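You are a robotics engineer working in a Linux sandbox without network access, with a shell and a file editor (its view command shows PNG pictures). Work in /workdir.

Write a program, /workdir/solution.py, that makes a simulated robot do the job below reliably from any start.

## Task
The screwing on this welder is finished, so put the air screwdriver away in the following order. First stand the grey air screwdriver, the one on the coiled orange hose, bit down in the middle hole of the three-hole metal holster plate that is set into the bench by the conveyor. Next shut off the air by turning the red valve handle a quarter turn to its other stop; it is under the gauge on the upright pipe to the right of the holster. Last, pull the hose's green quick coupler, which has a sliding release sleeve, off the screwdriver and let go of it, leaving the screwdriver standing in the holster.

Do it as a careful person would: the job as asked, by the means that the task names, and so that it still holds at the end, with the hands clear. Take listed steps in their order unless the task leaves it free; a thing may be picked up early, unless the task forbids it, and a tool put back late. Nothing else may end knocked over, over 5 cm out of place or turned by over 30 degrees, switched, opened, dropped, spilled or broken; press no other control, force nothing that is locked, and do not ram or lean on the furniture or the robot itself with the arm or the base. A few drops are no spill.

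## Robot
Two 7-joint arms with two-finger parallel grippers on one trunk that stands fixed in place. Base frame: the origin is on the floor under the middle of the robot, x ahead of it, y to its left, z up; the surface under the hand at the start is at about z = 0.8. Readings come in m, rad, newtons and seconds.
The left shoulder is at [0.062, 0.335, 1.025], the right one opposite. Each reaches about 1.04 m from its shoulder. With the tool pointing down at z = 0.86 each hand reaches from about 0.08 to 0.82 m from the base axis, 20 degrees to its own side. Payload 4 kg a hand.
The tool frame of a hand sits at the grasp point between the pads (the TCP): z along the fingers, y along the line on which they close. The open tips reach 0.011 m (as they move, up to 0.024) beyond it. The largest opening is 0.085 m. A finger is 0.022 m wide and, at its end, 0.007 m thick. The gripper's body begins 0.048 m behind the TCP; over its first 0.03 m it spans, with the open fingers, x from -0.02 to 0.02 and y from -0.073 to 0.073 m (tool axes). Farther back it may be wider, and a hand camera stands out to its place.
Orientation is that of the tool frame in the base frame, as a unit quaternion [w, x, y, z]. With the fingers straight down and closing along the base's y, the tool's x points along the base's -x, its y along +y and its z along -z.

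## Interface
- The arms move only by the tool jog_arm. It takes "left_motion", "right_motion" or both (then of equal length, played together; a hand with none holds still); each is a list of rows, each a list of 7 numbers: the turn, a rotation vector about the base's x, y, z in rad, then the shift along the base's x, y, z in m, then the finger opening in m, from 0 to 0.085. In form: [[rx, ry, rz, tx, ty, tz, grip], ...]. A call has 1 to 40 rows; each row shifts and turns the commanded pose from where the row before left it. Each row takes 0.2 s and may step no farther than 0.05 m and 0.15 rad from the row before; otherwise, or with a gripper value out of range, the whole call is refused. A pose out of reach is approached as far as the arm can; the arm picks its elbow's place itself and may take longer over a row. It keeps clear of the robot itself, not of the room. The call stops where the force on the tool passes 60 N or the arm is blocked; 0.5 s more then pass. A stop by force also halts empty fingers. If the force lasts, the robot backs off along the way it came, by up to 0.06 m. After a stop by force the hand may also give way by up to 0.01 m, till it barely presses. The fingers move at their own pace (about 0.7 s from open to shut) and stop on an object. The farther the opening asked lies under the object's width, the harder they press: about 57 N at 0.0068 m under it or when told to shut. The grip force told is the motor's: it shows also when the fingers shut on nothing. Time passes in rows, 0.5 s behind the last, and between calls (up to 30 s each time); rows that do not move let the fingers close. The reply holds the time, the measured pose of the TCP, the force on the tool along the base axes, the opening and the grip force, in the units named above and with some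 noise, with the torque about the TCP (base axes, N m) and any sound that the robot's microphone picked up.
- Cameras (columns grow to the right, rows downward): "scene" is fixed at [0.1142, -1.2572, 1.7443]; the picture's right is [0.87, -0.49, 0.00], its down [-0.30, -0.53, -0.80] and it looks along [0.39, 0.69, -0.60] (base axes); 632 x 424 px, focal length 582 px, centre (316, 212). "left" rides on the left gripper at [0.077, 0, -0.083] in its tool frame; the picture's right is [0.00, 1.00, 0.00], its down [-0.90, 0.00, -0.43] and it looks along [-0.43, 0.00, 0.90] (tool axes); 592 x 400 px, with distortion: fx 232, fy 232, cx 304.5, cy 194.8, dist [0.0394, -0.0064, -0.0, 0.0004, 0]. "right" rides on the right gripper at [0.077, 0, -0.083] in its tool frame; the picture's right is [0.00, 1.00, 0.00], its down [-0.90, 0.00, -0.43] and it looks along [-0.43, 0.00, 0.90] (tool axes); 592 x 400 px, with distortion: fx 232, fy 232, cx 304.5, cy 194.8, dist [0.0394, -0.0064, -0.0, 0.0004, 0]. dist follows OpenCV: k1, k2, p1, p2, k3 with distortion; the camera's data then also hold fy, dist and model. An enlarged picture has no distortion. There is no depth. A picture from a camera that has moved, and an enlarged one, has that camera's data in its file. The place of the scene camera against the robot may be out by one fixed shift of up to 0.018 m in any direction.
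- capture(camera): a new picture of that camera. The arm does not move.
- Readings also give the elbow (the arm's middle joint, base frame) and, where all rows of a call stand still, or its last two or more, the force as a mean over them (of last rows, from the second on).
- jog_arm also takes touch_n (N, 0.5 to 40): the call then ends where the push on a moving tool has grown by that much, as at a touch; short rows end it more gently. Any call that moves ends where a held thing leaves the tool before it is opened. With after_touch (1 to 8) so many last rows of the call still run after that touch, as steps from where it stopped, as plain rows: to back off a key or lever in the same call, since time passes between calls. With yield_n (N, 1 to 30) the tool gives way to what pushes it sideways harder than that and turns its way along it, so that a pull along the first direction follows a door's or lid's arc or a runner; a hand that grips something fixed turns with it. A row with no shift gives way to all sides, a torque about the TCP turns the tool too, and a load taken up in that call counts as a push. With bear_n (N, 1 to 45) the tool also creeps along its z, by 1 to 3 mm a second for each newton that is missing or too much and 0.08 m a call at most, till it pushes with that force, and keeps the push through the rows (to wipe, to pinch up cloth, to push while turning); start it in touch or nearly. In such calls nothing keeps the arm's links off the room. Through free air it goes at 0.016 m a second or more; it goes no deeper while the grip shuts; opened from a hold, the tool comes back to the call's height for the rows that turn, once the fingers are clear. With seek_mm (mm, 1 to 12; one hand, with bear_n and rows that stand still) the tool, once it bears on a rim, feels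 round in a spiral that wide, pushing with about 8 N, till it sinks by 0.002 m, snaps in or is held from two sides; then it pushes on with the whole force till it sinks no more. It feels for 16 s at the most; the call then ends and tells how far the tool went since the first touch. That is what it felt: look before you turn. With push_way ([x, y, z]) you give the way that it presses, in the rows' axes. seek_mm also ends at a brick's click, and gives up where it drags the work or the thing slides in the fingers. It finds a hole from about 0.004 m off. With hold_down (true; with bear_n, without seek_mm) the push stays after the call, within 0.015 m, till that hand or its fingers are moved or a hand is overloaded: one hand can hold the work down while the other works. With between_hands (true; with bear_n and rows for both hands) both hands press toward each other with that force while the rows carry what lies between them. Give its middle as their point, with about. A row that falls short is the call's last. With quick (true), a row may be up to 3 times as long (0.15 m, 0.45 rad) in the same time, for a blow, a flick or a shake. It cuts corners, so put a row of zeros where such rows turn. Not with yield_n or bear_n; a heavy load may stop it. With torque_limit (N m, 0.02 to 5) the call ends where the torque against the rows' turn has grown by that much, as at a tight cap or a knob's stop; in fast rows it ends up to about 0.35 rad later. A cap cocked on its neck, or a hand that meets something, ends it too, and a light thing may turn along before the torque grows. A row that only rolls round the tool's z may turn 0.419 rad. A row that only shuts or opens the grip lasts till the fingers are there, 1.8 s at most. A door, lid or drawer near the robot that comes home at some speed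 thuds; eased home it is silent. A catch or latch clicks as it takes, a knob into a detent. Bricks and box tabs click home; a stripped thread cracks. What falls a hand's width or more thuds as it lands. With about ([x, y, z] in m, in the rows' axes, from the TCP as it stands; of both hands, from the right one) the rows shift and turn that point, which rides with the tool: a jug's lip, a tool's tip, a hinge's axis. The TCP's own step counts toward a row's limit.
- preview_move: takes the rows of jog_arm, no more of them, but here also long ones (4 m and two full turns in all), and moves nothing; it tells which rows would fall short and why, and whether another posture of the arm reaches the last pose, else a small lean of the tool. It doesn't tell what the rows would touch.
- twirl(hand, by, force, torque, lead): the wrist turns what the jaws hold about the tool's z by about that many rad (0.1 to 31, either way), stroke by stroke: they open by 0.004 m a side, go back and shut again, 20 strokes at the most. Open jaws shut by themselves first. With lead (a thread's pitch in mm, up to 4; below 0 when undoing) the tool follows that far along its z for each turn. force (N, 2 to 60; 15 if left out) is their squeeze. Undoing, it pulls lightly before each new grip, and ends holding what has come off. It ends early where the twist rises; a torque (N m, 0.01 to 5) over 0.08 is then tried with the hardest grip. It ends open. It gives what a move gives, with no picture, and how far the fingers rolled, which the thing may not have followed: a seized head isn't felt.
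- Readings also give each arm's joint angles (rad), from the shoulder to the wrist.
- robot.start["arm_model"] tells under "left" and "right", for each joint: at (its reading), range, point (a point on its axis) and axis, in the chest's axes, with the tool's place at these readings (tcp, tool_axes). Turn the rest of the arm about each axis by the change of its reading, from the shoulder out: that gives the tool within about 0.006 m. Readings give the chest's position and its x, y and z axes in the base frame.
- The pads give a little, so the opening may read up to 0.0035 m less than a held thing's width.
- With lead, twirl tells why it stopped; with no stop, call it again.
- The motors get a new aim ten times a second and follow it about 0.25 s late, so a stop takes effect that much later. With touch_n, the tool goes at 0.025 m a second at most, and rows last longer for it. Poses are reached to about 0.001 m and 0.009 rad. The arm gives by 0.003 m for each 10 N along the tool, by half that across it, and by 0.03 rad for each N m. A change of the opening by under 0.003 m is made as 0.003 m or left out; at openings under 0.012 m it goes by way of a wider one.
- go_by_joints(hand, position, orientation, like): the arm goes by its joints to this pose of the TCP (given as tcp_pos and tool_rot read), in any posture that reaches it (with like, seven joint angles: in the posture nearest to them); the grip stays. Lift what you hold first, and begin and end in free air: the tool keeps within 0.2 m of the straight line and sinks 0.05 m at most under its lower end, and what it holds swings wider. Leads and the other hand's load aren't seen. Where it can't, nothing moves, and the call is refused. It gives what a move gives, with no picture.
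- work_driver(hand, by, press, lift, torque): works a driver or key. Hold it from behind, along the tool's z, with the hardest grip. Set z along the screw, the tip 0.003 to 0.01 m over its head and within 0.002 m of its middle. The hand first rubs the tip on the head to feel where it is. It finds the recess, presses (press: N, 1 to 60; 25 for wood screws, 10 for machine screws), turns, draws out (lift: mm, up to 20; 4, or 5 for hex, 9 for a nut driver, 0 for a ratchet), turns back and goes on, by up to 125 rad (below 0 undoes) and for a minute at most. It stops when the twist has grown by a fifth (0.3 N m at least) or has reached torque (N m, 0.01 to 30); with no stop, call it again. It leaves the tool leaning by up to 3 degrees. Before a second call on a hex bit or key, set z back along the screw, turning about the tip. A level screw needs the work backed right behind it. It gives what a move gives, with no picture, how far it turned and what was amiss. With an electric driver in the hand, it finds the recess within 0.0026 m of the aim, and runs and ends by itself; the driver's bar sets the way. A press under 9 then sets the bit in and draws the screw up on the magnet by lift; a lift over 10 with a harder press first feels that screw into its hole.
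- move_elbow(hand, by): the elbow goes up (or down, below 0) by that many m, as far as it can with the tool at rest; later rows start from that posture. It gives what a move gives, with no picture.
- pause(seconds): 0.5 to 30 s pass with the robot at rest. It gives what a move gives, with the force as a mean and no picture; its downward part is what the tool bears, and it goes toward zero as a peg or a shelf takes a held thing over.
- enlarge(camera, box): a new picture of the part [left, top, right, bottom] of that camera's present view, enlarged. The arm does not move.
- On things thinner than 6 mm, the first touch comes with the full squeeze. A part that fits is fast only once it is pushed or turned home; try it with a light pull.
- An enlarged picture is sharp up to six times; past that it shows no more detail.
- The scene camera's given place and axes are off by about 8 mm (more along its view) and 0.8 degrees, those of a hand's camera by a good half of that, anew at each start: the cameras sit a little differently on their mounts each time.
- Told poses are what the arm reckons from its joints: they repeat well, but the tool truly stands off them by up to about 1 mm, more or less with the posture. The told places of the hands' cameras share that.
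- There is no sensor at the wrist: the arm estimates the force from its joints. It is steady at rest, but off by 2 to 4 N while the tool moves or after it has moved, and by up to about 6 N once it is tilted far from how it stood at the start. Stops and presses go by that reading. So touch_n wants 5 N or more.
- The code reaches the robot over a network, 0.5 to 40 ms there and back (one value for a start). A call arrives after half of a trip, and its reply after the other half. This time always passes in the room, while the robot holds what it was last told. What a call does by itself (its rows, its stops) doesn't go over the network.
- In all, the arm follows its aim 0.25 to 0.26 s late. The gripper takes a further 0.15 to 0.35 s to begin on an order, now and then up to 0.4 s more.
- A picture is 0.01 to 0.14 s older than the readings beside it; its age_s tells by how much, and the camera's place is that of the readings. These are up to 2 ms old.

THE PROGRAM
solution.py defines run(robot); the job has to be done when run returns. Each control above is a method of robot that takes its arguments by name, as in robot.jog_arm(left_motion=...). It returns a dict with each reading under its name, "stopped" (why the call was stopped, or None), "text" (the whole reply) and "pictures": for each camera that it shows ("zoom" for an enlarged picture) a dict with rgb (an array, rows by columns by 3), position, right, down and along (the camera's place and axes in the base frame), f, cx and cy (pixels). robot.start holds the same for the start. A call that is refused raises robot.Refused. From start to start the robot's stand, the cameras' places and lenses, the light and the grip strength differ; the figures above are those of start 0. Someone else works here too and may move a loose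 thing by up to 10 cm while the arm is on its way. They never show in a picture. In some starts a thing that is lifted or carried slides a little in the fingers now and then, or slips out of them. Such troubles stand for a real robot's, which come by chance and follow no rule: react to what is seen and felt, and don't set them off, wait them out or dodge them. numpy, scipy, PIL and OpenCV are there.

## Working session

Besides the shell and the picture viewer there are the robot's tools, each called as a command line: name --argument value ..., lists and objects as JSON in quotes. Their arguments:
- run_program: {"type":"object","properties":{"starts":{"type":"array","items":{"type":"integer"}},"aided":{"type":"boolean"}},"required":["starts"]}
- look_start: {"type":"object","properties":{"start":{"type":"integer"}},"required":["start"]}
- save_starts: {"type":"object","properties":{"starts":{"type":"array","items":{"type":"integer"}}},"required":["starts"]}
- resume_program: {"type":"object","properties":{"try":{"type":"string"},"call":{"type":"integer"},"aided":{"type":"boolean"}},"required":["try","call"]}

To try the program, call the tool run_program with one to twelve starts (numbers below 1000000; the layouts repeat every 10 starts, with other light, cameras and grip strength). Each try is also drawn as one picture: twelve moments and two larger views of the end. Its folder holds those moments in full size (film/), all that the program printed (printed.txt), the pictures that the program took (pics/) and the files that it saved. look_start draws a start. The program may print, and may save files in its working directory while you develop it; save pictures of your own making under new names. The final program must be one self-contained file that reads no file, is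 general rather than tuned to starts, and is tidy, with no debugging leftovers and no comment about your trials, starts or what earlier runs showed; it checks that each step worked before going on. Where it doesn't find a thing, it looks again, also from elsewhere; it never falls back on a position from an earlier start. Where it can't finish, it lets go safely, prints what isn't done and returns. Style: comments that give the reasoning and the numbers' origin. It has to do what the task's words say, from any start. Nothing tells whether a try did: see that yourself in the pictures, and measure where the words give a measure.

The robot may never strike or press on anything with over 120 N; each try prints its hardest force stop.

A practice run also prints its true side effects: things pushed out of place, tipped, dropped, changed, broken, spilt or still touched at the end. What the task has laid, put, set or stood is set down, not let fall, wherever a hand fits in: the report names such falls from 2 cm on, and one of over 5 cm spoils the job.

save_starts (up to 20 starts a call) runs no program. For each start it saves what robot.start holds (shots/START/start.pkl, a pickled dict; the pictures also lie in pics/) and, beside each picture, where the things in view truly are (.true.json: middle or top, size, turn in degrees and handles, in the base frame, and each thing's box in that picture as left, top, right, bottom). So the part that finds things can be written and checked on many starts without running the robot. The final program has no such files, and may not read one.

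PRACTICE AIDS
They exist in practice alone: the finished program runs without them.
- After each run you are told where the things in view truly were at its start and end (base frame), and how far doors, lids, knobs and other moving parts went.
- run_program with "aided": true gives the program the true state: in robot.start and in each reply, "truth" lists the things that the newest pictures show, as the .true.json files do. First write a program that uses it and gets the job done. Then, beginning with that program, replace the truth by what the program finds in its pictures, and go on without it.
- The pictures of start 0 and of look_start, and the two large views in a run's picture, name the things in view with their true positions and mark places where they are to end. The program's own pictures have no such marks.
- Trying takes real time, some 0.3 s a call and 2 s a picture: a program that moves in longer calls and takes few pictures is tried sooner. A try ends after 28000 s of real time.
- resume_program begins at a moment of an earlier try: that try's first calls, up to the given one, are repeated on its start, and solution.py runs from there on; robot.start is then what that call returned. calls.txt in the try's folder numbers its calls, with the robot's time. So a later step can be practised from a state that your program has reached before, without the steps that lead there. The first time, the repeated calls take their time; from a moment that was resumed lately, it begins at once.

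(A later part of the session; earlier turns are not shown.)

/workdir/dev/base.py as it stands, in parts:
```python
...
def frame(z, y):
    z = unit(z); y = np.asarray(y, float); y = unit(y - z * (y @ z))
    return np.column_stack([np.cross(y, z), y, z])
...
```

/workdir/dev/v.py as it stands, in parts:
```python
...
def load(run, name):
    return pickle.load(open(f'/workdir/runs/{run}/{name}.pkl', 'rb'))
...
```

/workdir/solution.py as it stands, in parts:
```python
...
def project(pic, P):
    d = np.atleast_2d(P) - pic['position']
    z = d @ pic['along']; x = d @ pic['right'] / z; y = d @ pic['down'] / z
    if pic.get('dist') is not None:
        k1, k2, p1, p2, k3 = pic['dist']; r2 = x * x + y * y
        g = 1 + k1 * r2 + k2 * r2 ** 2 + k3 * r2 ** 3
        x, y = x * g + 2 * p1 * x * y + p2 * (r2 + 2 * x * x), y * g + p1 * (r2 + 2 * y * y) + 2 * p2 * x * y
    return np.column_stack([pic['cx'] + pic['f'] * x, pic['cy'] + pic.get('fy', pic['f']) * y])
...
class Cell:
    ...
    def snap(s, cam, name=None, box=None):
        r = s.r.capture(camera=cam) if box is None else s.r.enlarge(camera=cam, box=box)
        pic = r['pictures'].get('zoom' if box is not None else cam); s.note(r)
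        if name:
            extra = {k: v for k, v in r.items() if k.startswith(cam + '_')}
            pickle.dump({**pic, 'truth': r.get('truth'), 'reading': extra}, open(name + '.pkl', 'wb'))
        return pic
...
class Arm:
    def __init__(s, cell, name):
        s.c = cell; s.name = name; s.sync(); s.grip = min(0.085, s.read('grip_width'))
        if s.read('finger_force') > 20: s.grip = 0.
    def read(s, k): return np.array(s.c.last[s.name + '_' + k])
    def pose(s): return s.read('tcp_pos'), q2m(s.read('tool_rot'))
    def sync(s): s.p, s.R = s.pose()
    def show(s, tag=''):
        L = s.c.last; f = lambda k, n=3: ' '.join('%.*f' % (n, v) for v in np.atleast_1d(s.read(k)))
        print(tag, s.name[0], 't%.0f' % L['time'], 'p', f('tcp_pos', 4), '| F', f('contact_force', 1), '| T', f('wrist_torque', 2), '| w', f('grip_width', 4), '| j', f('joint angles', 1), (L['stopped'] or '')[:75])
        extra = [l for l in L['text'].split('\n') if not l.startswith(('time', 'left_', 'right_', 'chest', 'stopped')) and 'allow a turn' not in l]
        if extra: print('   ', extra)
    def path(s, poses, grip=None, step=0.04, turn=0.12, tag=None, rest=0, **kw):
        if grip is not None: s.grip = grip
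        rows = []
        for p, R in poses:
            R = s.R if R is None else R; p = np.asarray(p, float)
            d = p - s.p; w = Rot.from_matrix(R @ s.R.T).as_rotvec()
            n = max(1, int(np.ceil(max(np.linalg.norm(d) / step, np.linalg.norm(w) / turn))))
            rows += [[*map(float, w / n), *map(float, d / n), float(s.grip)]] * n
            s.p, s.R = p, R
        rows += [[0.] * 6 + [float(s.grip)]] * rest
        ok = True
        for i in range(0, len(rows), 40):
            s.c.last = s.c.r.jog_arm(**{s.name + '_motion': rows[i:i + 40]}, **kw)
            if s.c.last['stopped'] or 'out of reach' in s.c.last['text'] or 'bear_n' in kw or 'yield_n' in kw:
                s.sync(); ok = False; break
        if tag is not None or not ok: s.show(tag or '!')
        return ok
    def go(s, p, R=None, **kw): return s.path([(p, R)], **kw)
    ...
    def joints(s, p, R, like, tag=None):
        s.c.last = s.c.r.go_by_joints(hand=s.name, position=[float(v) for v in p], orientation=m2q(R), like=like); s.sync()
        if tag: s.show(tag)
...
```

View /tmp/a.png

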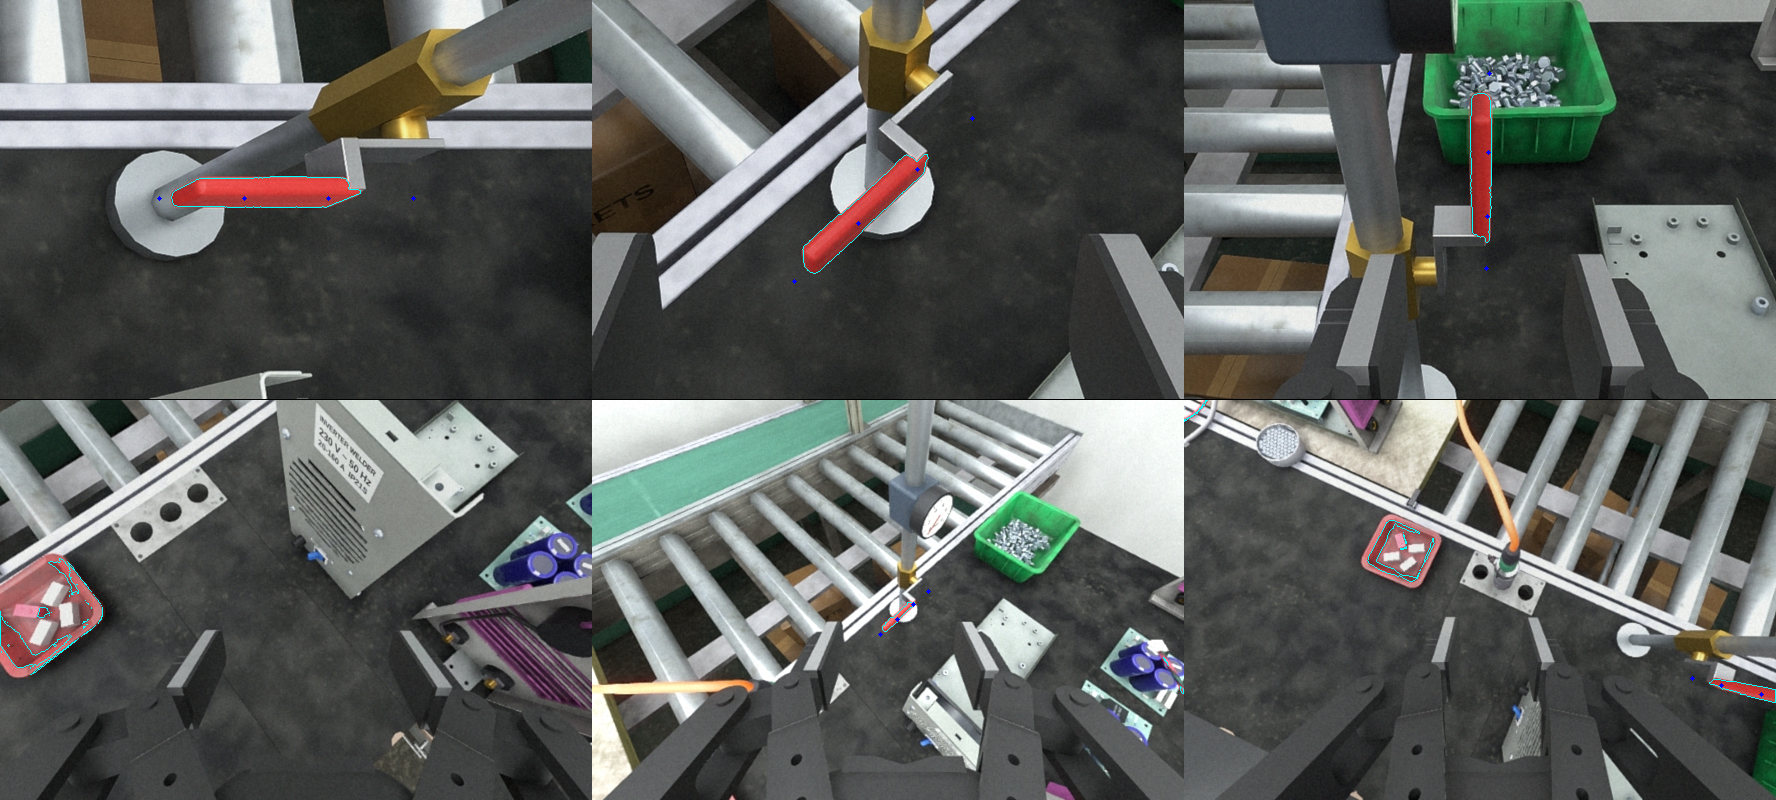

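```bash
cd /workdir; python3 - <<'E'
import pickle,numpy as np
S=pickle.load(open('shots/0/start.pkl','rb')); m=S['arm_model']['right']; P=np.array(m['point'])
print([np.linalg.norm(P[i]-P[j]).round(3) for i,j in[(1,3),(3,5)]],np.linalg.norm(P[5]-m['tcp']),P[1]+S['chest position'])
E
cat > main.py <<'E'
"""Put the air screwdriver away: holster it, shut the air valve, pull off the coupler.

The right hand does the work and all the looking. The left hand only holds the
screwdriver down while the coupler is pulled, since the pull is several times the
screwdriver's weight. Lengths are in m, angles in degrees, places in the base frame.
The sizes of the things were measured in enlarged pictures of them.
"""
import itertools

import cv2
import numpy as np
from scipy.optimize import least_squares
from scipy.spatial.transform import Rotation

UP = np.array([0.0, 0.0, 1.0])

# ---- The robot, from its description and its arm model.
BENCH = 0.80
OPEN = 0.085
RIGHT_SHOULDER = np.array([0.062, -0.335, 1.025])
WRIST_REACH = 0.725     # upper arm and forearm are 0.735 together; the elbow stays bent
HAND_LENGTH = 0.305     # from the wrist to the TCP
CAMERA = np.array([0.077, 0.0, -0.083])     # in the tool frame
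PINCH = 0.012           # a thing is held this far beyond the TCP, 0.009 short of the tips

# ---- The screwdriver, along its axis from the middle of the green sleeve to the bit.
GRIP_AT = 0.074         # on the plain body: near the balance, clear of the direction switch
SHOULDER = 0.126        # the body ends here and rests on the holster plate
NECK_END = 0.162        # the neck is 0.027 wide, in a hole of 0.031
TIP = 0.247
BODY_RADIUS = 0.018
# Its outline: stretches (from, to, radius) of boot, sleeve, body, neck, nose and bit,
# and rings (place, radius) where one material meets the next.
STRETCHES = [(-0.032, -0.019, 0.0115), (-0.012, 0.012, 0.0128), (0.025, 0.124, 0.0178),
             (0.133, 0.158, 0.0136), (0.177, 0.190, 0.0083), (0.197, 0.235, 0.0025)]
RINGS = [(-0.052, 0.006), (-0.0135, 0.0115), (0.0135, 0.012), (0.126, 0.0178),
         (0.160, 0.013), (0.192, 0.008)]
SIDES = np.array([(s, r) for a, b, r in STRETCHES
                  for s in np.linspace(a, b, int((b - a) / 0.006) + 2)])
# Grip readings that mean "held": the true widths, less what the pads give.
BODY_WIDTH = (0.032, 0.039)
SLEEVE_WIDTH = (0.022, 0.0275)
LEVER_WIDTH = (0.004, 0.012)

# ---- The valve's lever, as radii from its pivot. The red part spans 0.026 to 0.096.
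RED_MIDDLE = 0.061
LEVER_GRIP = 0.080

# Hue from, hue to, least saturation, least value; wide enough for a colour cast.
COLOURS = {'green': (120, 175, 0.30, 0.12), 'orange': (12, 38, 0.36, 0.55),
           'red': (-15, 10, 0.50, 0.30), 'brass': (33, 58, 0.50, 0.25)}

# Where the right hand searches from (place, azimuth, dip), well above the work.
LOOKOUTS = [((0.42, -0.35, 1.22), 0, 55), ((0.50, -0.20, 1.22), 10, 60),
            ((0.45, -0.45, 1.22), -30, 55), ((0.62, -0.30, 1.20), -10, 55),
            ((0.45, -0.30, 1.22), 0, 85)]


class Unfinished(Exception):
    """A step could not be done; the text says why."""


# ======================================================================== geometry

def unit(v):
    return np.asarray(v, float) / np.linalg.norm(v)


def level(v):
    """The horizontal direction of v."""
    return unit([v[0], v[1], 0.0])


def azimuth(v):
    return np.degrees(np.arctan2(v[1], v[0]))


def turned(axis, degrees):
    return Rotation.from_rotvec(unit(axis) * np.radians(degrees)).as_matrix()


def aim(az, dip):
    """The tool pointing to this azimuth and this far below level, its camera on top."""
    az, dip = np.radians([az, dip])
    z = np.array([np.cos(az) * np.cos(dip), np.sin(az) * np.cos(dip), -np.sin(dip)])
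    y = np.array([np.sin(az), -np.cos(az), 0.0])
    return np.column_stack([np.cross(y, z), y, z])


def pinching(point, rot, back=0.0):
    """The pose that has this point between the pads, or that much short of it."""
    return point - (PINCH + back) * rot[:, 2], rot


def from_above(point, axis):
    """How to reach a thing that lies along axis: tool orientation, and the way inward.

    The hand leans 20 degrees toward the hose. Once the screwdriver is upright, the
    hand then points 20 degrees down and its body stays off the bench. It also leans
    toward the robot, away from the work on the pallet, and more where reach needs it.
    """
    inward = level(np.cross(UP, axis))
    inward *= np.sign(inward @ (RIGHT_SHOULDER - point))
    upright = aim(azimuth(-axis), 110 + np.degrees(np.arcsin(axis[2])))
    for lean in range(8, 29, 4):
        rot = turned(np.cross(UP, inward), lean) @ upright
        wrist = point - (PINCH + HAND_LENGTH) * rot[:, 2]
        if np.linalg.norm(wrist - RIGHT_SHOULDER) < WRIST_REACH:
            return rot, inward
    raise Unfinished('the screwdriver lies out of reach')


# ========================================================================== seeing

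class View:
    """A picture and its camera, corrected by the mount's error (shift, then turn)."""

    def __init__(self, picture, mount):
        self.rgb = picture['rgb']
        self.told_pos = np.array(picture['position'], float)
        self.told_rot = np.column_stack([picture[k] for k in ('right', 'down', 'along')])
        self.f = picture['f']
        self.lens = np.array([[self.f, 0, picture['cx']],
                              [0, picture.get('fy', self.f), picture['cy']], [0, 0, 1.0]])
        self.dist = np.array(picture.get('dist', np.zeros(5)), float)
        self.correct(mount)

        rgb = self.rgb.astype(np.float32) / 255
        hue, sat, val = cv2.split(cv2.cvtColor(rgb, cv2.COLOR_RGB2HSV))
        self.mask = {name: (((hue - lo) % 360 < hi - lo) & (sat > s) & (val > v)).astype(np.uint8)
                     for name, (lo, hi, s, v) in COLOURS.items()}
        self.green, self.orange = (cv2.GaussianBlur(self.mask[name].astype(np.float32), (0, 0), 0.8)
                                   for name in ('green', 'orange'))
        # Colour counts double against brightness, which shadows change too.
        self.lab = cv2.GaussianBlur(cv2.cvtColor(rgb, cv2.COLOR_RGB2Lab) * np.float32([1, 2, 2]),
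                                    (0, 0), 0.8)

    def correct(self, mount):
        self.pos = self.told_pos + self.told_rot @ mount[:3]
        self.rot = self.told_rot @ Rotation.from_rotvec(mount[3:]).as_matrix()

    def pixels(self, points):
        d = (points - self.pos) @ self.rot
        xy = d[..., :2] / np.maximum(d[..., 2:], 1e-3)
        r2 = np.minimum((xy ** 2).sum(-1, keepdims=True), 4)
        xy = xy * (1 + self.dist[0] * r2 + self.dist[1] * r2 ** 2)
        return xy * self.lens.diagonal()[:2] + self.lens[:2, 2]

    def rays(self, pixels):
        xy = cv2.undistortPoints(np.array(pixels, float).reshape(-1, 1, 2), self.lens, self.dist)
        d = np.column_stack([xy[:, 0], np.ones(len(xy))]) @ self.rot.T
        return d / np.linalg.norm(d, axis=1, keepdims=True)

    def on_level(self, pixels, z):
        d = self.rays(pixels)
        return self.pos + d * ((z - self.pos[2]) / np.minimum(d[:, 2:], -1e-3))

    def scale(self, point):
        """Metres for each pixel at that point."""
        return (point - self.pos) @ self.rot[:, 2] / self.f

    def blobs(self, colour):
        """The patches of that colour, each as its pixels."""
        mask = cv2.morphologyEx(self.mask[colour], cv2.MORPH_CLOSE, np.ones((3, 3)))
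        count, labels, stats, _ = cv2.connectedComponentsWithStats(mask)
        return [np.argwhere(labels == k)[:, ::-1] for k in range(1, count)
                if stats[k, cv2.CC_STAT_AREA] >= 15]


def sample(image, pixels):
    pixels = pixels.astype(np.float32)
    return cv2.remap(image, pixels[..., 0], pixels[..., 1], cv2.INTER_LINEAR,
                     borderMode=cv2.BORDER_REPLICATE)


def triangulate(sightings):
    """The point nearest to the rays (view, pixel), and by how much they miss it."""
    across = [np.eye(3) - np.outer(d, d) for d in (v.rays(px)[0] for v, px in sightings)]
    origins = [v.pos for v, _ in sightings]
    point = np.linalg.lstsq(sum(across), sum(m @ o for m, o in zip(across, origins)), rcond=None)[0]
    return point, max(np.linalg.norm(m @ (point - o)) for m, o in zip(across, origins))


def find_holes(view):
    """The holster's holes: three dark discs, 0.031 wide and 0.0475 apart, in a row."""
    grey = cv2.GaussianBlur(view.rgb.mean(2).astype(np.float32), (0, 0), 0.6)
    rows = []
    for threshold in range(30, 200, 10):    # no single one suits every exposure
        contours, _ = cv2.findContours((grey < threshold).astype(np.uint8),
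                                       cv2.RETR_LIST, cv2.CHAIN_APPROX_NONE)
        discs = []
        for contour in contours:
            if not 12 <= len(contour) <= 600 or cv2.contourArea(contour, oriented=True) >= 0:
                continue    # a speck, something large, or light inside
            rim = view.on_level(contour[:, 0], BENCH)
            m = cv2.moments((1000 * rim[:, :2]).astype(np.float32))
            middle = np.array([m['m10'], m['m01'], 0]) / (1000 * max(m['m00'], 1)) + BENCH * UP
            radii = np.linalg.norm(rim - middle, axis=1)
            if 0.011 < radii.mean() < 0.019 and radii.std() < 0.09 * radii.mean():
                discs.append(middle)
        rows += [(a, m, b) for a, m, b in itertools.permutations(discs, 3)
                 if a[1] < b[1] and 0.08 < np.linalg.norm(b - a) < 0.115
                 and np.linalg.norm((a + b) / 2 - m) < 0.003]
    return np.median(rows, axis=0) if len(rows) >= 2 else None


def calibrate(sightings):
    """The mount's error and the holes, from sightings (view, holes) at several angles.

    The camera sits several mm off its told place, more than the holster's play. Only
    the right correction makes the rays from all sides meet in the same three points.
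    """
    seen = [(view, view.pixels(holes)) for view, holes in sightings]

    def errors(x):
        holes = x[6:].reshape(3, 3)
        out = [x[:3] / 0.008, x[3:6] / 0.008]       # the told size of the mount's error
        for view, pixels in seen:
            view.correct(x[:6])
            out.append((view.pixels(holes) - pixels).ravel() * view.scale(holes[1]) / 0.0005)
        return np.concatenate(out)

    x = least_squares(errors, np.r_[np.zeros(6), sightings[0][1].ravel()], x_scale=0.01).x
    return x[:6], x[6:].reshape(3, 3)


def evidence(view, sleeves, axes, gap=0.001):
    """How well the picture shows the screwdriver in each of these poses, 0 to 1 each.

    outline and body: the colour steps across its whole outline, and across that of the
    body alone, taken gap to either side. sleeve: green there, but not beside it.
    hose: orange behind the boot.
    """
    toward = view.pos - sleeves
    toward -= axes * (toward * axes).sum(1, keepdims=True)
    distance = np.linalg.norm(toward, axis=1, keepdims=True)
    front = (toward / distance)[:, None]
    side = np.cross(axes[:, None], front)

    def surface(along, radius, angle):      # angle 0 faces the camera
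        along, radius, angle = (np.asarray(x, float)[..., None] for x in (along, radius, angle))
        return (sleeves[:, None] + along * axes[:, None]
                + radius * (np.cos(angle) * front + np.sin(angle) * side))

    def share(image, *where):
        return sample(image, view.pixels(surface(*where))).mean(1)

    s, r = np.tile(SIDES, (2, 1)).T
    limb = np.arccos(np.minimum(r / distance, 1)) * np.repeat([1, -1], len(SIDES))
    ring_s, ring_r = np.repeat(RINGS, 5, axis=0).T
    around = np.tile(np.linspace(-0.9, 0.9, 5), len(RINGS))
    points = np.hstack([surface(s, r, limb), surface(ring_s, ring_r, around)])
    beyond = np.hstack([surface(s, r + 1e-4, limb), surface(ring_s + 1e-4, ring_r, around)])
    pixels = view.pixels(points)
    across = view.pixels(beyond) - pixels
    length = np.maximum(gap * view.f / np.linalg.norm(points - view.pos, axis=2), 1)
    across *= (length / (np.linalg.norm(across, axis=2) + 1e-9))[..., None]
    step = np.linalg.norm(sample(view.lab, pixels + across) - sample(view.lab, pixels - across), axis=2)
    step = step / (step + 12)       # levels off, so that no glint outweighs a whole edge

    along, angle = np.mgrid[-0.011:0.011:5j, -1:1:5j].reshape(2, -1)
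    return {'outline': step.mean(1),
            'body': step[:, np.flatnonzero(r > 0.017)].mean(1),
            'sleeve': (share(view.green, along, 0.0128, angle)
                       - share(view.green, [-0.025, -0.019, 0.019, 0.03], [0.0115, 0.011, 0.0065, 0.0175], 0)),
            'hose': share(view.orange, [-0.056, -0.060, -0.064], 0.003, 0)}


def likeness(view, sleeves, axes, gap):
    e = evidence(view, sleeves, axes, gap)
    return e['outline'] + 0.3 * e['sleeve'] + 0.1 * e['hose']


def spot_driver(view):
    """The lying screwdriver, roughly (sleeve, axis): the best of all sleeve-sized green
    patches, each tried in every direction. Other green things score under 0.6."""
    turns = np.radians(np.arange(0, 360, 3))
    axes = np.column_stack([np.cos(turns), np.sin(turns), np.zeros(len(turns))])
    best, found = 0.65, None
    for blob in view.blobs('green'):
        sleeve = view.on_level(blob.mean(0), BENCH + BODY_RADIUS)[0]
        if 0.012 < np.sqrt(len(blob)) * view.scale(sleeve) < 0.04:
            scores = likeness(view, np.tile(sleeve, (len(axes), 1)), axes, 0.004)
            if scores.max() > best:
                best, found = scores.max(), (sleeve, axes[scores.argmax()])
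    return found


def fit_driver(views, sleeve, axis, spread, lean, known=()):
    """Refine the screwdriver's pose (sleeve, axis), which may be off by spread and lean.

    Poses are drawn at random, and the draw is narrowed round the best tenth, coarse to
    fine. known lists (along, point, direction): that place on the axis should lie
    level with the point in that direction. It settles the depth that one view leaves
    open, and gives way where the pictures clearly say otherwise.
    """
    first = unit(np.cross(axis, np.eye(3)[np.abs(axis).argmin()]))
    sideways = np.array([first, np.cross(axis, first)])

    def poses(x):       # turned about the middle, so shift and turn are nearly independent
        axes = axis + x[:, 3:] @ sideways
        axes /= np.linalg.norm(axes, axis=1, keepdims=True)
        return sleeve + 0.1 * (axis - axes) + x[:, :3], axes

    random = np.random.default_rng(0)
    mean, cov = np.zeros(5), np.diag(np.square([spread] * 3 + [np.radians(lean)] * 2))
    for gap in np.geomspace(0.6 * spread, 0.0007, 16):
        x = random.multivariate_normal(mean, cov, 400)
        sleeves, axes = poses(x)
        score = np.mean([likeness(view, sleeves, axes, gap) for view in views], axis=0)
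        for along, point, direction in known:
            off = (sleeves + along * axes - point) @ direction
            score -= 0.04 * off ** 2 / (off ** 2 + 0.005 ** 2)
        best = x[np.argsort(-score)[:40]]
        mean, cov = best.mean(0), 0.7 * np.cov(best.T) + 0.3 * cov
    sleeves, axes = poses(mean[None])
    return sleeves[0], axes[0]


def shows_driver(view, sleeve, axis):
    """Whether the coupled screwdriver really is in that pose."""
    e = evidence(view, sleeve[None], axis[None])
    return e['sleeve'][0] > 0.4 and e['outline'][0] > 0.3


def find_valve(views):
    """The level red lever beside a brass body, above the bench, seen in two of the views.

    Gives the lever's sightings (view, pixel) and the body's place.
    """
    def things(pair, colour, least, most):
        for blobs in itertools.product(*(view.blobs(colour) for view in pair)):
            sightings = [(view, blob.mean(0)) for view, blob in zip(pair, blobs)]
            point, miss = triangulate(sightings)
            sizes = [np.sqrt(len(blob)) * view.scale(point) for view, blob in zip(pair, blobs)]
            if miss < 0.006 and point[2] > BENCH + 0.06 and all(least < s < most for s in sizes):
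                yield point, sightings

    # The widest pair of views comes first: it gives the best depth.
    for pair in sorted(itertools.combinations(views, 2), key=lambda p: -np.linalg.norm(p[0].pos - p[1].pos)):
        for (red, sightings), (brass, _) in itertools.product(things(pair, 'red', 0.012, 0.045),
                                                              things(pair, 'brass', 0.02, 0.06)):
            if 0.05 < np.linalg.norm(red - brass) < 0.11 and abs(red[2] - brass[2]) < 0.025:
                return sightings, brass
    return None


# ========================================================================== moving

class Arm:
    """One arm. It keeps the commanded pose, from which the robot counts its rows: under
    a load that is not the measured pose."""

    def __init__(self, job, name, rest, posture):
        self.job, self.name, self.rest, self.posture = job, name, rest, posture
        self.grip = OPEN
        self.settle()

    def read(self, key):
        return np.array(self.job.reply[f'{self.name}_{key}'])

    def measured(self):
        w, x, y, z = self.read('tool_rot')
        return self.read('tcp_pos'), Rotation.from_quat([x, y, z, w]).as_matrix()

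    def settle(self):
        self.pos, self.rot = self.measured()

    def holds(self, widths):
        return self.grip == 0 and widths[0] < self.read('grip_width') < widths[1]

    def jog(self, rows, **options):
        """Run the rows; False if they were cut short, which resets the commanded pose."""
        for i in range(0, len(rows), 40):
            motion = [[*map(float, row), float(self.grip)] for row in rows[i:i + 40]]
            reply = self.job.reply = self.job.robot.jog_arm(**{f'{self.name}_motion': motion}, **options)
            if reply['stopped'] or 'out of reach' in reply['text']:
                self.settle()
                return False
        return True

    def through(self, *poses, grip=None, step=0.04, turn=0.12, **options):
        """Go straight from pose to pose, by at most step (m) and turn (rad) a row."""
        if grip is not None:
            self.grip = grip
        rows = []
        for pos, rot in poses:
            shift = pos - self.pos
            spin = Rotation.from_matrix(rot @ self.rot.T).as_rotvec()
            n = int(max(np.linalg.norm(shift) / step, np.linalg.norm(spin) / turn)) + 1
            rows += [np.r_[spin, shift] / n] * n
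            self.pos, self.rot = np.array(pos, float), rot
        return self.jog(rows, **options)

    def shift(self, by, **options):
        return self.through((self.pos + by, self.rot), **options)

    def set_grip(self, opening):
        self.grip = opening
        self.jog([np.zeros(6)] * 2)

    def by_joints(self, pos, rot, like):
        """Go to a pose in free air in a chosen posture. Long jogs let the wrist drift to
        its limits, so each step begins with this."""
        x, y, z, w = map(float, Rotation.from_matrix(rot).as_quat())
        try:
            self.job.reply = self.job.robot.go_by_joints(
                hand=self.name, position=list(map(float, pos)), orientation=[w, x, y, z], like=like)
            self.settle()
        except self.job.robot.Refused:
            self.through((pos, rot))

    def go_to_rest(self):
        """Rise above the work, then go over to the resting pose."""
        pos, rot = self.rest
        above = np.r_[(self.pos[:2] + pos[:2]) / 2, max(pos[2], self.pos[2])]
        self.through((above, self.rot), (pos, self.rot))
        self.by_joints(pos, rot, self.posture)


# ========================================================================= the job

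class Job:
    def __init__(self, robot):
        self.robot, self.reply = robot, robot.start
        # Resting postures keep every joint far from its limits.
        self.right = Arm(self, 'right', (np.array(LOOKOUTS[0][0]), aim(*LOOKOUTS[0][1:])),
                         [0, 0, 0, 1.6, 0, 1.0, 0])
        self.left = Arm(self, 'left', (np.array([0.50, 0.30, 1.18]), aim(-35, 35)),
                        [0, 0.1, 0.1, 2.1, 1.5, -0.8, -1.0])
        self.mount = np.zeros(6)
        self.hole = None        # the middle hole
        self.valve = None       # see find_valve
        self.bed = None         # where the screwdriver lay (sleeve, axis): a free place

    # ---- Looking

    def picture(self):
        return View(self.robot.capture(camera='right')['pictures']['right'], self.mount)

    def close_up(self, point, radius, whole=None):
        """An enlarged picture of what lies within radius of the point."""
        whole = whole or self.picture()
        size = np.array(whole.rgb.shape[1::-1])
        half = size / size[0] * np.clip(radius / whole.scale(point), size[0] / 12, size[0] / 2 - 1)
        middle = np.clip(whole.pixels(point), half, size - half)
        box = [int(v) for v in (*(middle - half), *(middle + half))]
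        return View(self.robot.enlarge(camera='right', box=box)['pictures']['zoom'], self.mount)

    def face(self, point, az, dip, distance, below=7):
        """Put the camera that far from the point, which then lies `below` degrees under
        the tool's axis: 7 is in the clear half of the picture, over the fingers."""
        rot = aim(az, dip)
        self.right.through((point - distance * aim(az, dip + below)[:, 2] - rot @ CAMERA, rot), grip=OPEN)

    def search(self, find, what):
        """Look from one lookout after another until find sees it."""
        for pos, az, dip in LOOKOUTS:
            self.right.through((np.array(pos), aim(az, dip)), grip=OPEN)
            view = self.picture()
            found = find(view)
            if found is not None:
                return found, view
        raise Unfinished(f'{what} is not to be seen')

    def survey(self):
        """Find the holster and the valve, and calibrate the camera on the holster."""
        self.left.go_to_rest()
        self.right.go_to_rest()
        holes, view = self.search(find_holes, 'the holster')
        views, sightings = [], []
        # Angles as far apart as the bench allows. The last of the first three is nearly
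        # the pose of the holstering, so the result is best there; the others are spares.
        for angle in [None, (0, 85, 0.32), (-40, 60, 0.38), (-70, 20, 0.33, 45),
                      (-60, 40, 0.42), (-20, 70, 0.36)]:
            if angle:
                self.face(holes[1], *angle)
                view = self.picture()
            views.append(view)
            close = self.close_up(holes[1], 0.11, view)
            found = find_holes(close)
            if found is not None:
                sightings.append((close, found))
            if len(sightings) == 4:
                break
        if len(sightings) < 3:
            raise Unfinished('the holster could not be measured')
        self.mount, holes = calibrate(sightings)
        self.hole = holes[1]
        for view in views:
            view.correct(self.mount)
        self.valve = find_valve(views)
        if self.valve is None:
            self.valve, _ = self.search(lambda view: views.append(view) or find_valve(views), 'the valve')

    # ---- Step 1: the screwdriver goes into the holster

    def holster_driver(self):
        for _ in range(6):      # it may be moved before the grip, or slip out after it
            if self.pick_up() and self.carry() and self.insert() and self.standing() is not None:
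                return
            self.let_go()
        raise Unfinished('the screwdriver would not go into the holster')

    def pick_up(self):
        arm = self.right
        (sleeve, axis), view = self.search(spot_driver, 'the screwdriver')
        middle = sleeve + GRIP_AT * axis
        views = [self.close_up(middle, 0.2, view)]
        self.face(middle, azimuth(middle - RIGHT_SHOULDER) - 25, 65, 0.37)
        views.append(self.close_up(middle, 0.2))
        on_bench = self.hole + BODY_RADIUS * UP
        sleeve, axis = fit_driver(views, sleeve, axis, 0.008, 4, [(0, on_bench, UP), (SHOULDER, on_bench, UP)])
        if not shows_driver(views[1], sleeve, axis):
            return False

        def look_again(view):
            """Its pose from close by, at the heights found; None if it has been moved."""
            heights = [(s, sleeve + s * axis, UP) for s in (0, SHOULDER)]
            now = fit_driver([view], sleeve, axis, 0.004, 2, heights)
            if shows_driver(view, *now) and np.linalg.norm(now[0] + GRIP_AT * now[1] - middle) < 0.01:
                return now

        # The fingers open only 0.009 a side, and come in from the side of the hose and
        # of the robot: the welder's foot is right beside the screwdriver.
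        middle = sleeve + GRIP_AT * axis
        rot, inward = from_above(middle, axis)
        arm.through(pinching(middle + 0.03 * (inward - axis), rot, 0.10), grip=0.054)
        found = look_again(self.close_up(sleeve + 0.05 * axis, 0.16))
        if found is None:
            return False
        sleeve, axis = found
        middle = sleeve + GRIP_AT * axis
        rot, inward = from_above(middle, axis)
        arm.through(pinching(middle, rot, 0.06))
        arm.through(pinching(middle, rot), step=0.01, touch_n=10)
        if np.linalg.norm(arm.pos - pinching(middle, rot)[0]) > 0.008 or look_again(self.picture()) is None:
            return False
        arm.set_grip(0)
        if not arm.holds(BODY_WIDTH):
            arm.set_grip(0.054)
            return False
        self.bed = self.bed or (sleeve, axis)
        # Straight up first, then away from the welder and from what lies at the bit.
        return (arm.shift(0.04 * UP + 0.01 * inward, step=0.01)
                and arm.shift(0.06 * (UP - level(axis)) + 0.04 * inward, step=0.025))

    def carry(self):
        """Bring it over the hole. It is turned upright only when high, because the bit
        then hangs 0.173 under the grip."""
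        arm = self.right
        high = self.hole + [0.04, 0.145, 0.25]
        # From azimuth -70 the arm's wrist is clear of both the welder and the spare parts.
        arm.through((high, arm.rot), (high, aim(-70, 110)), step=0.025, turn=0.08)
        if arm.holds(BODY_WIDTH):
            arm.through(pinching(self.hole + 0.22 * UP, aim(-70, 20)), step=0.025, turn=0.08)
        return arm.holds(BODY_WIDTH)

    def in_hand(self):
        """The held screwdriver's pose (sleeve, axis) by sight, or None. The hose pivots it
        between the pads and it may slide, so its pose at the grip no longer holds."""
        pos, rot = self.right.measured()
        whole = self.picture()
        axis = rot @ aim(0, 20).T @ -UP
        middle = pos + PINCH * rot[:, 2]
        views = [whole, self.close_up(middle + 0.06 * axis, 0.08, whole)]
        fits = [fit_driver(views, middle - (GRIP_AT - slid) * axis, axis, 0.005, 5)
                for slid in (0, 0.012, 0.024)]
        found = max(fits, key=lambda f: sum(likeness(v, f[0][None], f[1][None], 0.001)[0] for v in views))
        return found if shows_driver(whole, *found) else None

    def insert(self):
        """Line the neck up with the hole, lower it until the shoulder rests, and let go."""
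        arm = self.right
        for _ in range(4):
            for _ in range(3):
                found = self.in_hand() if arm.holds(BODY_WIDTH) else None
                if found is None:
                    return False
                sleeve, axis = found
                pos, rot = arm.measured()
                # Only the pivoting between the pads is undone, and never so far that the
                # hand would dip under 12 degrees and meet the bench.
                lean = np.degrees(np.arcsin(np.cross(axis, -UP) @ rot[:, 1]))
                lean = min(lean, np.degrees(np.arcsin(-rot[2, 2])) - 12)
                righting = turned(rot[:, 1], lean)
                neck = sleeve + NECK_END * axis
                target = self.hole + (TIP - NECK_END + 0.02) * UP
                arm.through((target + righting @ (pos - neck), righting @ rot), step=0.015, turn=0.04)
                if np.linalg.norm((target - neck)[:2]) < 0.002 and abs(lean) < 2:
                    break
            above = arm.pos
            seated = above - (TIP - SHOULDER + 0.02) * UP
            arm.through((seated - 0.01 * UP, arm.rot), step=0.01, touch_n=8)
            # A neck caught on the rim stands 0.036 too high, a nose 0.066.
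            if arm.holds(BODY_WIDTH) and 0.018 < arm.pos[2] - seated[2] < 0.08:
                arm.jog([np.zeros(6)] * 3, bear_n=10, seek_mm=6, push_way=[0, 0, -1])
                arm.settle()
            if arm.pos[2] - seated[2] < 0.018 or not arm.holds(BODY_WIDTH):
                arm.set_grip(0.06)
                arm.shift(0.03 * UP - 0.10 * level(arm.rot[:, 2]))
                return True
            arm.shift((above - arm.pos)[2] * UP, step=0.02)
        return False

    def in_holster(self, view):
        """The pose (sleeve, axis) that fits best for a screwdriver seated in the hole."""
        return fit_driver([view], self.hole + SHOULDER * UP, -UP, 0.004, 3,
                          [(SHOULDER, self.hole, way) for way in np.eye(3)])

    def standing(self):
        """The sleeve's place if the coupled screwdriver is seen seated, or None."""
        middle = self.hole + 0.09 * UP
        for again in (False, True):
            if again:
                self.face(middle, -60, 35, 0.33)
            view = self.close_up(middle, 0.14)
            sleeve, axis = self.in_holster(view)
            if shows_driver(view, sleeve, axis) and np.linalg.norm(sleeve + SHOULDER * axis - self.hole) < 0.012:
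                return sleeve
        return None

    # ---- Step 2: the valve is shut

    def shut_valve(self):
        arm = self.right
        sightings, brass = self.valve
        red, _ = triangulate(sightings)
        # From over the lever, 0.15 away from the pipe; the elbow stays out to the right.
        lookout = red + [-0.08, 0.09, 0.21], aim(-45, 35)
        arm.go_to_rest()
        arm.by_joints(*lookout, [-0.4, 0.3, 0, 1.7, 0.5, 0.8, -0.5])
        view, blob = self.red_patch(red)
        red, _ = triangulate(sightings + [(view, blob.mean(0))])
        patch = view.on_level(blob, red[2])
        outward = level(np.linalg.eigh(np.cov(patch.T))[1][:, -1])
        outward *= np.sign(outward @ (red - brass))
        pivot = red - RED_MIDDLE * outward

        def on_arc(radius, angle):      # 0: level, across the pipe; 90: up along the pipe
            return pivot + radius * (np.cos(np.radians(angle)) * outward + np.sin(np.radians(angle)) * UP)

        def on_lever(angle, back=0.0):
            # The pads pinch its flat faces and slip round on them. The hand begins steep,
            # to clear the screwdriver, and ends flat, to fit under the gauge.
            return pinching(on_arc(LEVER_GRIP, angle), aim(azimuth(-outward), 50 - angle / 3), back)

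        angle = 0
        for _ in range(3):
            arm.through(on_lever(angle, 0.11), grip=0.035)
            arm.through(on_lever(angle), step=0.02, touch_n=10)
            arm.set_grip(0)
            if arm.holds(LEVER_WIDTH) and arm.through(*map(on_lever, np.linspace(angle, 90, 19))):
                # The arm lags under the friction, so it goes on until it feels the stop.
                arm.shift(-0.025 * outward, step=0.003, touch_n=12)
            arm.through(arm.measured())     # unloaded, the hand doesn't jump as it opens
            arm.set_grip(0.035)
            arm.through((arm.pos - 0.11 * arm.rot[:, 2], arm.rot), lookout)

            view, blob = self.red_patch(on_arc(RED_MIDDLE, 60))
            angles = np.arange(0, 101)
            arc = view.pixels(np.array([on_arc(RED_MIDDLE, a) for a in angles]))
            angle = angles[np.linalg.norm(arc - blob.mean(0), axis=1).argmin()]
            if angle > 82:      # the sight is good to about 5 degrees
                return
        raise Unfinished(f'the valve turned only {angle} degrees')

    def red_patch(self, near):
        """A close view, and the lever's pixels in it: the red patch nearest to that place."""
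        for offset in (np.zeros(3), np.array([-0.03, 0.03, 0.02])):
            self.right.shift(offset, grip=OPEN)
            view = self.close_up(near, 0.13)
            blobs = [b for b in view.blobs('red') if 0.012 < np.sqrt(len(b)) * view.scale(near) < 0.05]
            if blobs:
                return view, min(blobs, key=lambda b: np.linalg.norm(b.mean(0) - view.pixels(near)))
        raise Unfinished('the valve lever is not to be seen')

    # ---- Step 3: the coupler comes off

    def uncouple(self):
        # The screwdriver's wire hook stands beside the sleeve, wherever the hose has
        # twisted it to. A finger that lands on it shows in the width: try from elsewhere.
        for az in (-15, 22, -50, -15):
            self.right.go_to_rest()
            if self.grip_sleeve(az):
                freed = self.hold_body() and self.pull()
                self.release_body()
                if freed:
                    self.lay_down()
                    return self.check_end()
            self.right.set_grip(0.062)
            self.right.shift(-0.10 * self.right.rot[:, 2])
        raise Unfinished('the coupler would not come off')

    def grip_sleeve(self, az):
        """Grip it steeply: a level hand's wrist is too weak for the pull."""
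        arm = self.right
        self.face(self.hole + 0.09 * UP, az, 50, 0.33)
        sleeve = self.standing()
        if sleeve is None:
            raise Unfinished('the screwdriver no longer stands in the holster')
        arm.through(pinching(sleeve, aim(az, 55), 0.09), grip=0.062)
        arm.through(pinching(sleeve, aim(az, 55)), step=0.02, touch_n=10)
        arm.set_grip(0)
        if arm.holds(SLEEVE_WIDTH):
            # Swing round to make room for the left hand; the screwdriver turns along.
            upright = self.hole + SHOULDER * UP
            arm.through(*(pinching(upright, aim(a, 55)) for a in np.linspace(az, 22, 6)), turn=0.06)
        return arm.holds(SLEEVE_WIDTH)

    def hold_body(self):
        """The left hand holds the body between the bench and the switch, and presses down."""
        arm = self.left
        body = self.hole + (SHOULDER - GRIP_AT) * UP
        # As far round from the right hand as the left arm reaches, and as flat as the
        # bench allows. In this posture the pull hardly loads its weak wrist joints.
        rot = aim(-73, 15)
        arm.by_joints(body + [-0.09, 0.30, 0.20], aim(-70, 20), [0.5, 0.9, 0, 1.5, 1.3, -0.45, -1.1])
        arm.through(pinching(body, rot, 0.09), grip=0.056)
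        arm.through(pinching(body, rot), step=0.02, touch_n=10)
        if np.linalg.norm(arm.pos - pinching(body, rot)[0]) > 0.012:
            return False
        arm.set_grip(0)
        return arm.holds(BODY_WIDTH) and arm.shift(-0.015 * UP, step=0.005)

    def pull(self):
        """Lift the sleeve: it slides back, unlocks, and takes the coupler with it."""
        arm = self.right
        height = arm.read('tcp_pos')[2]
        for _ in range(10):     # the two arms give about 1.5 mm for each N, up to 40 N
            arm.shift(0.008 * UP, step=0.004)
            popped = 'pop' in self.reply['text']
            if popped or not (arm.holds(SLEEVE_WIDTH) and self.left.holds(BODY_WIDTH)):
                break
            # Without the sound, the sign is a hand that has risen and feels no more pull.
            popped = arm.read('tcp_pos')[2] > height + 0.035 and arm.read('contact_force')[2] > -5
            if popped:
                break
        if popped:
            arm.through((np.r_[arm.pos[:2] + [0.02, 0], height + 0.06], arm.rot))
        else:
            arm.through((np.r_[arm.pos[:2], height], arm.rot), step=0.01)
        return popped

    def release_body(self):
        arm = self.left
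        arm.through(arm.measured(), step=0.005)
        arm.set_grip(0.056)
        arm.shift(-0.11 * arm.rot[:, 2])
        arm.through((arm.pos + [-0.08, 0.25, 0.2], aim(-55, 25)))
        arm.go_to_rest()

    def lay_down(self):
        """Lay the coupler where the screwdriver lay, pointing the same way.

        The hose is slack and untwisted there. Let go in the air, the coupler would fall
        and swing, or the hose would wedge it across the open fingers.
        """
        arm = self.right
        sleeve, axis = self.bed
        place = sleeve + 0.054 * axis       # far enough in for its boot to lie on the pallet
        rot, inward = from_above(place, axis)
        arm.through((place + [-0.03, -0.12, 0.18], aim(-20, 70)),
                    pinching(place + 0.02 * inward - 0.03 * axis, rot, 0.10), pinching(place, rot, 0.06))
        if arm.holds(SLEEVE_WIDTH):
            arm.through(pinching(place - 0.01 * UP, rot), step=0.02, touch_n=8)
        arm.set_grip(0.058)
        arm.shift(0.04 * inward - 0.10 * rot[:, 2])

    def hose_on_hand(self):
        """The 0.01 hose looks over 15 pixels wide only within 0.15 of the camera."""
        return cv2.erode(self.picture().mask['orange'], np.ones((15, 15))).any()

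    def check_end(self):
        arm = self.right
        middle = self.hole + 0.06 * UP
        for roll in (60, -60, None):
            self.face(middle, -60, 40, 0.36)
            if not self.hose_on_hand():
                break
            if roll is None:
                raise Unfinished('the hose still hangs on the hand')
            # Over the place where it is to lie, let it slide off the wide open fingers.
            over = self.bed[0] + [-0.03, -0.08, 0.14]
            arm.through((over, aim(-30, 90)), (over, aim(roll - 30, 90)))
        for again in (False, True):
            if again:
                self.face(middle, -20, 50, 0.36)
            view = self.close_up(middle, 0.14)
            sleeve, axis = self.in_holster(view)
            e = evidence(view, sleeve[None], axis[None])
            if e['body'][0] > 0.3 and e['sleeve'][0] < 0.3:
                return
        raise Unfinished('the screwdriver is not seen standing bare in the holster')

    # ---- Giving up

    def let_go(self):
        """Set down what the right hand carries, open it, and take it away."""
        arm = self.right
        if arm.holds(BODY_WIDTH) and self.bed is not None:
            sleeve, axis = self.bed
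            middle = sleeve + GRIP_AT * axis
            rot, inward = from_above(middle, axis)
            if arm.rot[2, 2] > -0.8:    # held upright: lay it over where the bit has room
                arm.through((np.r_[arm.pos[:2], self.hole[2] + 0.25], arm.rot),
                            (self.hole + [0.04, 0.145, 0.25], rot), step=0.025, turn=0.08)
            arm.through(pinching(middle + 0.05 * inward - 0.06 * axis, rot, 0.10),
                        pinching(middle, rot, 0.04), step=0.025)
            arm.through(pinching(middle - 0.005 * UP, rot), step=0.01, touch_n=8)
        arm.set_grip(0.056)
        if arm.pos[2] < BENCH + 0.25:
            arm.shift(-0.10 * arm.rot[:, 2])
        arm.go_to_rest()


def run(robot):
    job = Job(robot)
    steps = [('finding the holster and the valve', job.survey),
             ('standing the screwdriver in the holster', job.holster_driver),
             ('shutting off the air', job.shut_valve),
             ('pulling off the coupler', job.uncouple)]
    for done, (name, step) in enumerate(steps):
        try:
            step()
        except (Unfinished, robot.Refused) as trouble:
            print(f'Stopped: {trouble}. Not done: {"; ".join(name for name, _ in steps[done:])}.')
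            if job.left.grip == 0:
                job.release_body()
            job.let_go()
            return
        print(f'Done: {name}.')
    job.right.go_to_rest()
E
cat > dev/hook.py <<'E'


# ---- development logging
import inspect as _ins
np.set_printoptions(precision=4, suppress=True, linewidth=200)
def _who():
    return '/'.join(f.function for f in _ins.stack()[2:8][::-1] if f.function not in ('run', '_run', 'jog', 'through', 'shift', '<lambda>', 'step', '<module>', 'call', '<listcomp>', '<genexpr>') and 'solution' in f.filename)
class _Proxy:
    def __init__(s, r): s.r = r; s.start = r.start; s.Refused = r.Refused; s.n = 0
    def __getattr__(s, k):
        def call(**kw):
            s.n += 1
            try: L = getattr(s.r, k)(**kw)
            except s.r.Refused as e: print(s.n, 'REFUSED', k, _who(), e); raise
            if k in ('capture', 'enlarge'):
                T = {t['name']: t for t in L.get('truth') or []}
                if k == 'capture' and 'air screwdriver' in T: print('      T', T['air screwdriver']['centre'], T['air screwdriver']['yaw'], T['air screwdriver']['tilt'], T.get('coupler sleeve', {}).get('centre'))
                return L
            h = kw.get('hand') or ('left' if 'left_motion' in kw else 'right')
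            f = lambda key, n: ' '.join('%.*f' % (n, v) for v in np.atleast_1d(L[h + '_' + key]))
            ex = [l[:110] for l in L['text'].split('\n') if not l.startswith(('time', 'left_', 'right_', 'chest')) and 'allow a turn' not in l]
            print(s.n, _who(), h[0], f('tcp_pos', 4), '|F', f('contact_force', 0), '|w', f('grip_width', 4), '|j', f('joint angles', 1), ex or '')
            return L
        return call
def _wrap(name, show):
    fn = globals()[name]
    def g(*a, **k):
        out = fn(*a, **k); print('    >', name, show(out, *a)); return out
    globals()[name] = g
_wrap('calibrate', lambda o, s: ((o[0][:3] * 1000).round(1), np.degrees(o[0][3:]).round(2), o[1][1], len(s)))
_wrap('spot_driver', lambda o, v: o)
_wrap('find_valve', lambda o, v: o and (triangulate(o[0]), o[1]))
_wrap('fit_driver', lambda o, vs, *a: (o[0], np.degrees(o[1]).round(1), [{k[0]: round(float(x[0]), 2) for k, x in evidence(v, o[0][None], o[1][None]).items()} for v in vs]))
_run = run
def run(robot):
    _run(_Proxy(robot)); print(' ' * 3000)
E
cat main.py dev/hook.py > solution.py; python3 -c "import solution"
```

```text
[np.float64(0.421), np.float64(0.314)] 0.3095000646203487 [ 0.0651 -0.3289  1.0247]
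```

run_program --starts '[8]' --aided true

```text
start 8: the program ran to its end; ended at 189 s after 99 calls; force stops 0; side effects: none; picture: runs/013_start8/film.png
truly, at the start (base frame, m): air screwdriver middle [0.74, -0.131, 0.819], turned 23.0 degrees; driver holster top [0.62, -0.445, 0.755], turned -90.0 degrees; red air valve middle [0.586, -0.653, 0.94], turned to 90.0 degrees (shut 0.0, open 90.0); green quick coupler middle [0.787, -0.23, 0.818], turned 23.0 degrees; first spare panel arc force wire connector middle [0.277, -0.585, 1.054], turned -136.0 degrees; first spare panel lamp wire connector middle [0.26, -0.538, 1.009], turned -117.0 degrees; first spare panel lamp twisted wires middle [0.257, -0.572, 1.002]; first spare panel arc force twisted wires middle [0.265, -0.6, 1.018]; first spare panel meter twisted wires middle [0.29, -0.66, 1.044]; first spare panel current twisted wires middle [0.231, -0.616, 1.015]; first spare panel current wire connector middle [0.227, -0.652, 1.022], turned -109.0 degrees; bare chassis fan rotor middle [0.434, -0.576, 0.923], turned to -0.0 degrees (shut 0.0, open 360.0); brass nut middle [0.54, 0.38, 0.807], turned -80.0 degrees; hex bolt middle [0.545, 0.395, 0.808], turned -109.0 degrees; first spare panel meter wire connector middle [0.367, -0.737, 1.06], turned 164.0 degrees; hex bolt middle [0.56, 0.375, 0.808], turned -74.0 degrees
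truly, at the end (base frame, m): air screwdriver middle [0.621, -0.447, 0.835], turned 98.0 degrees; driver holster top [0.62, -0.445, 0.755], turned -90.0 degrees; red air valve middle [0.586, -0.7, 0.987], turned to -0.0 degrees (shut 0.0, open 90.0); green quick coupler middle [0.769, -0.187, 0.813], turned -18.0 degrees; first spare panel arc force wire connector middle [0.277, -0.585, 1.054], turned -136.0 degrees; first spare panel lamp wire connector middle [0.26, -0.538, 1.009], turned -117.0 degrees; first spare panel lamp twisted wires middle [0.257, -0.572, 1.002]; first spare panel arc force twisted wires middle [0.265, -0.6, 1.018]; bare chassis fan rotor middle [0.434, -0.576, 0.923], turned to -0.0 degrees (shut 0.0, open 360.0); brass nut middle [0.54, 0.38, 0.807], turned -80.0 degrees; hex bolt middle [0.56, 0.375, 0.808], turned -74.0 degrees; hex bolt middle [0.545, 0.395, 0.808], turned -109.0 degrees; red bolt tray middle [0.569, 0.388, 0.811], turned -91.0 degrees; hex bolt middle [0.58, 0.396, 0.808], turned 155.0 degrees; hex bolt middle [0.595, 0.385, 0.808], turned 149.0 degrees; spade terminal middle [0.607, 0.313, 0.803], turned 135.0 degrees
truly, parts that move: red air valve turns from 0 (shut) to 90 (open) degrees: 90 at the start, -0 to 90 on the way, -0 at the end; bare chassis fan rotor turns from 0 (shut) to 360 (open) degrees: -0 at the start, -0 to -0 on the way, -0 at the end; gauge needle turns from 0 (shut) to 163 (open) degrees: 162 at the start, -0 to 162 on the way, -0 at the end; bare chassis breaker toggle turns from -25 (shut) to 25 (open) degrees: -25 at the start, -25 to -25 on the way, -25 at the end; right pallet stop turns from 0 (shut) to 175 (open) degrees: -0 at the start, -0 to -0 on the way, -0 at the end; coupler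 sleeve slides from 0 (shut) to 4 (open) mm: -0 at the start, -0 to 4 on the way, -0 at the end; driver direction switch turns from 0 (shut) to 90 (open) degrees: 0 at the start, 0 to 0 on the way, 0 at the end; current knob turns from -135 (shut) to 135 (open) degrees: 0 at the start, 0 to 0 on the way, 0 at the end
```

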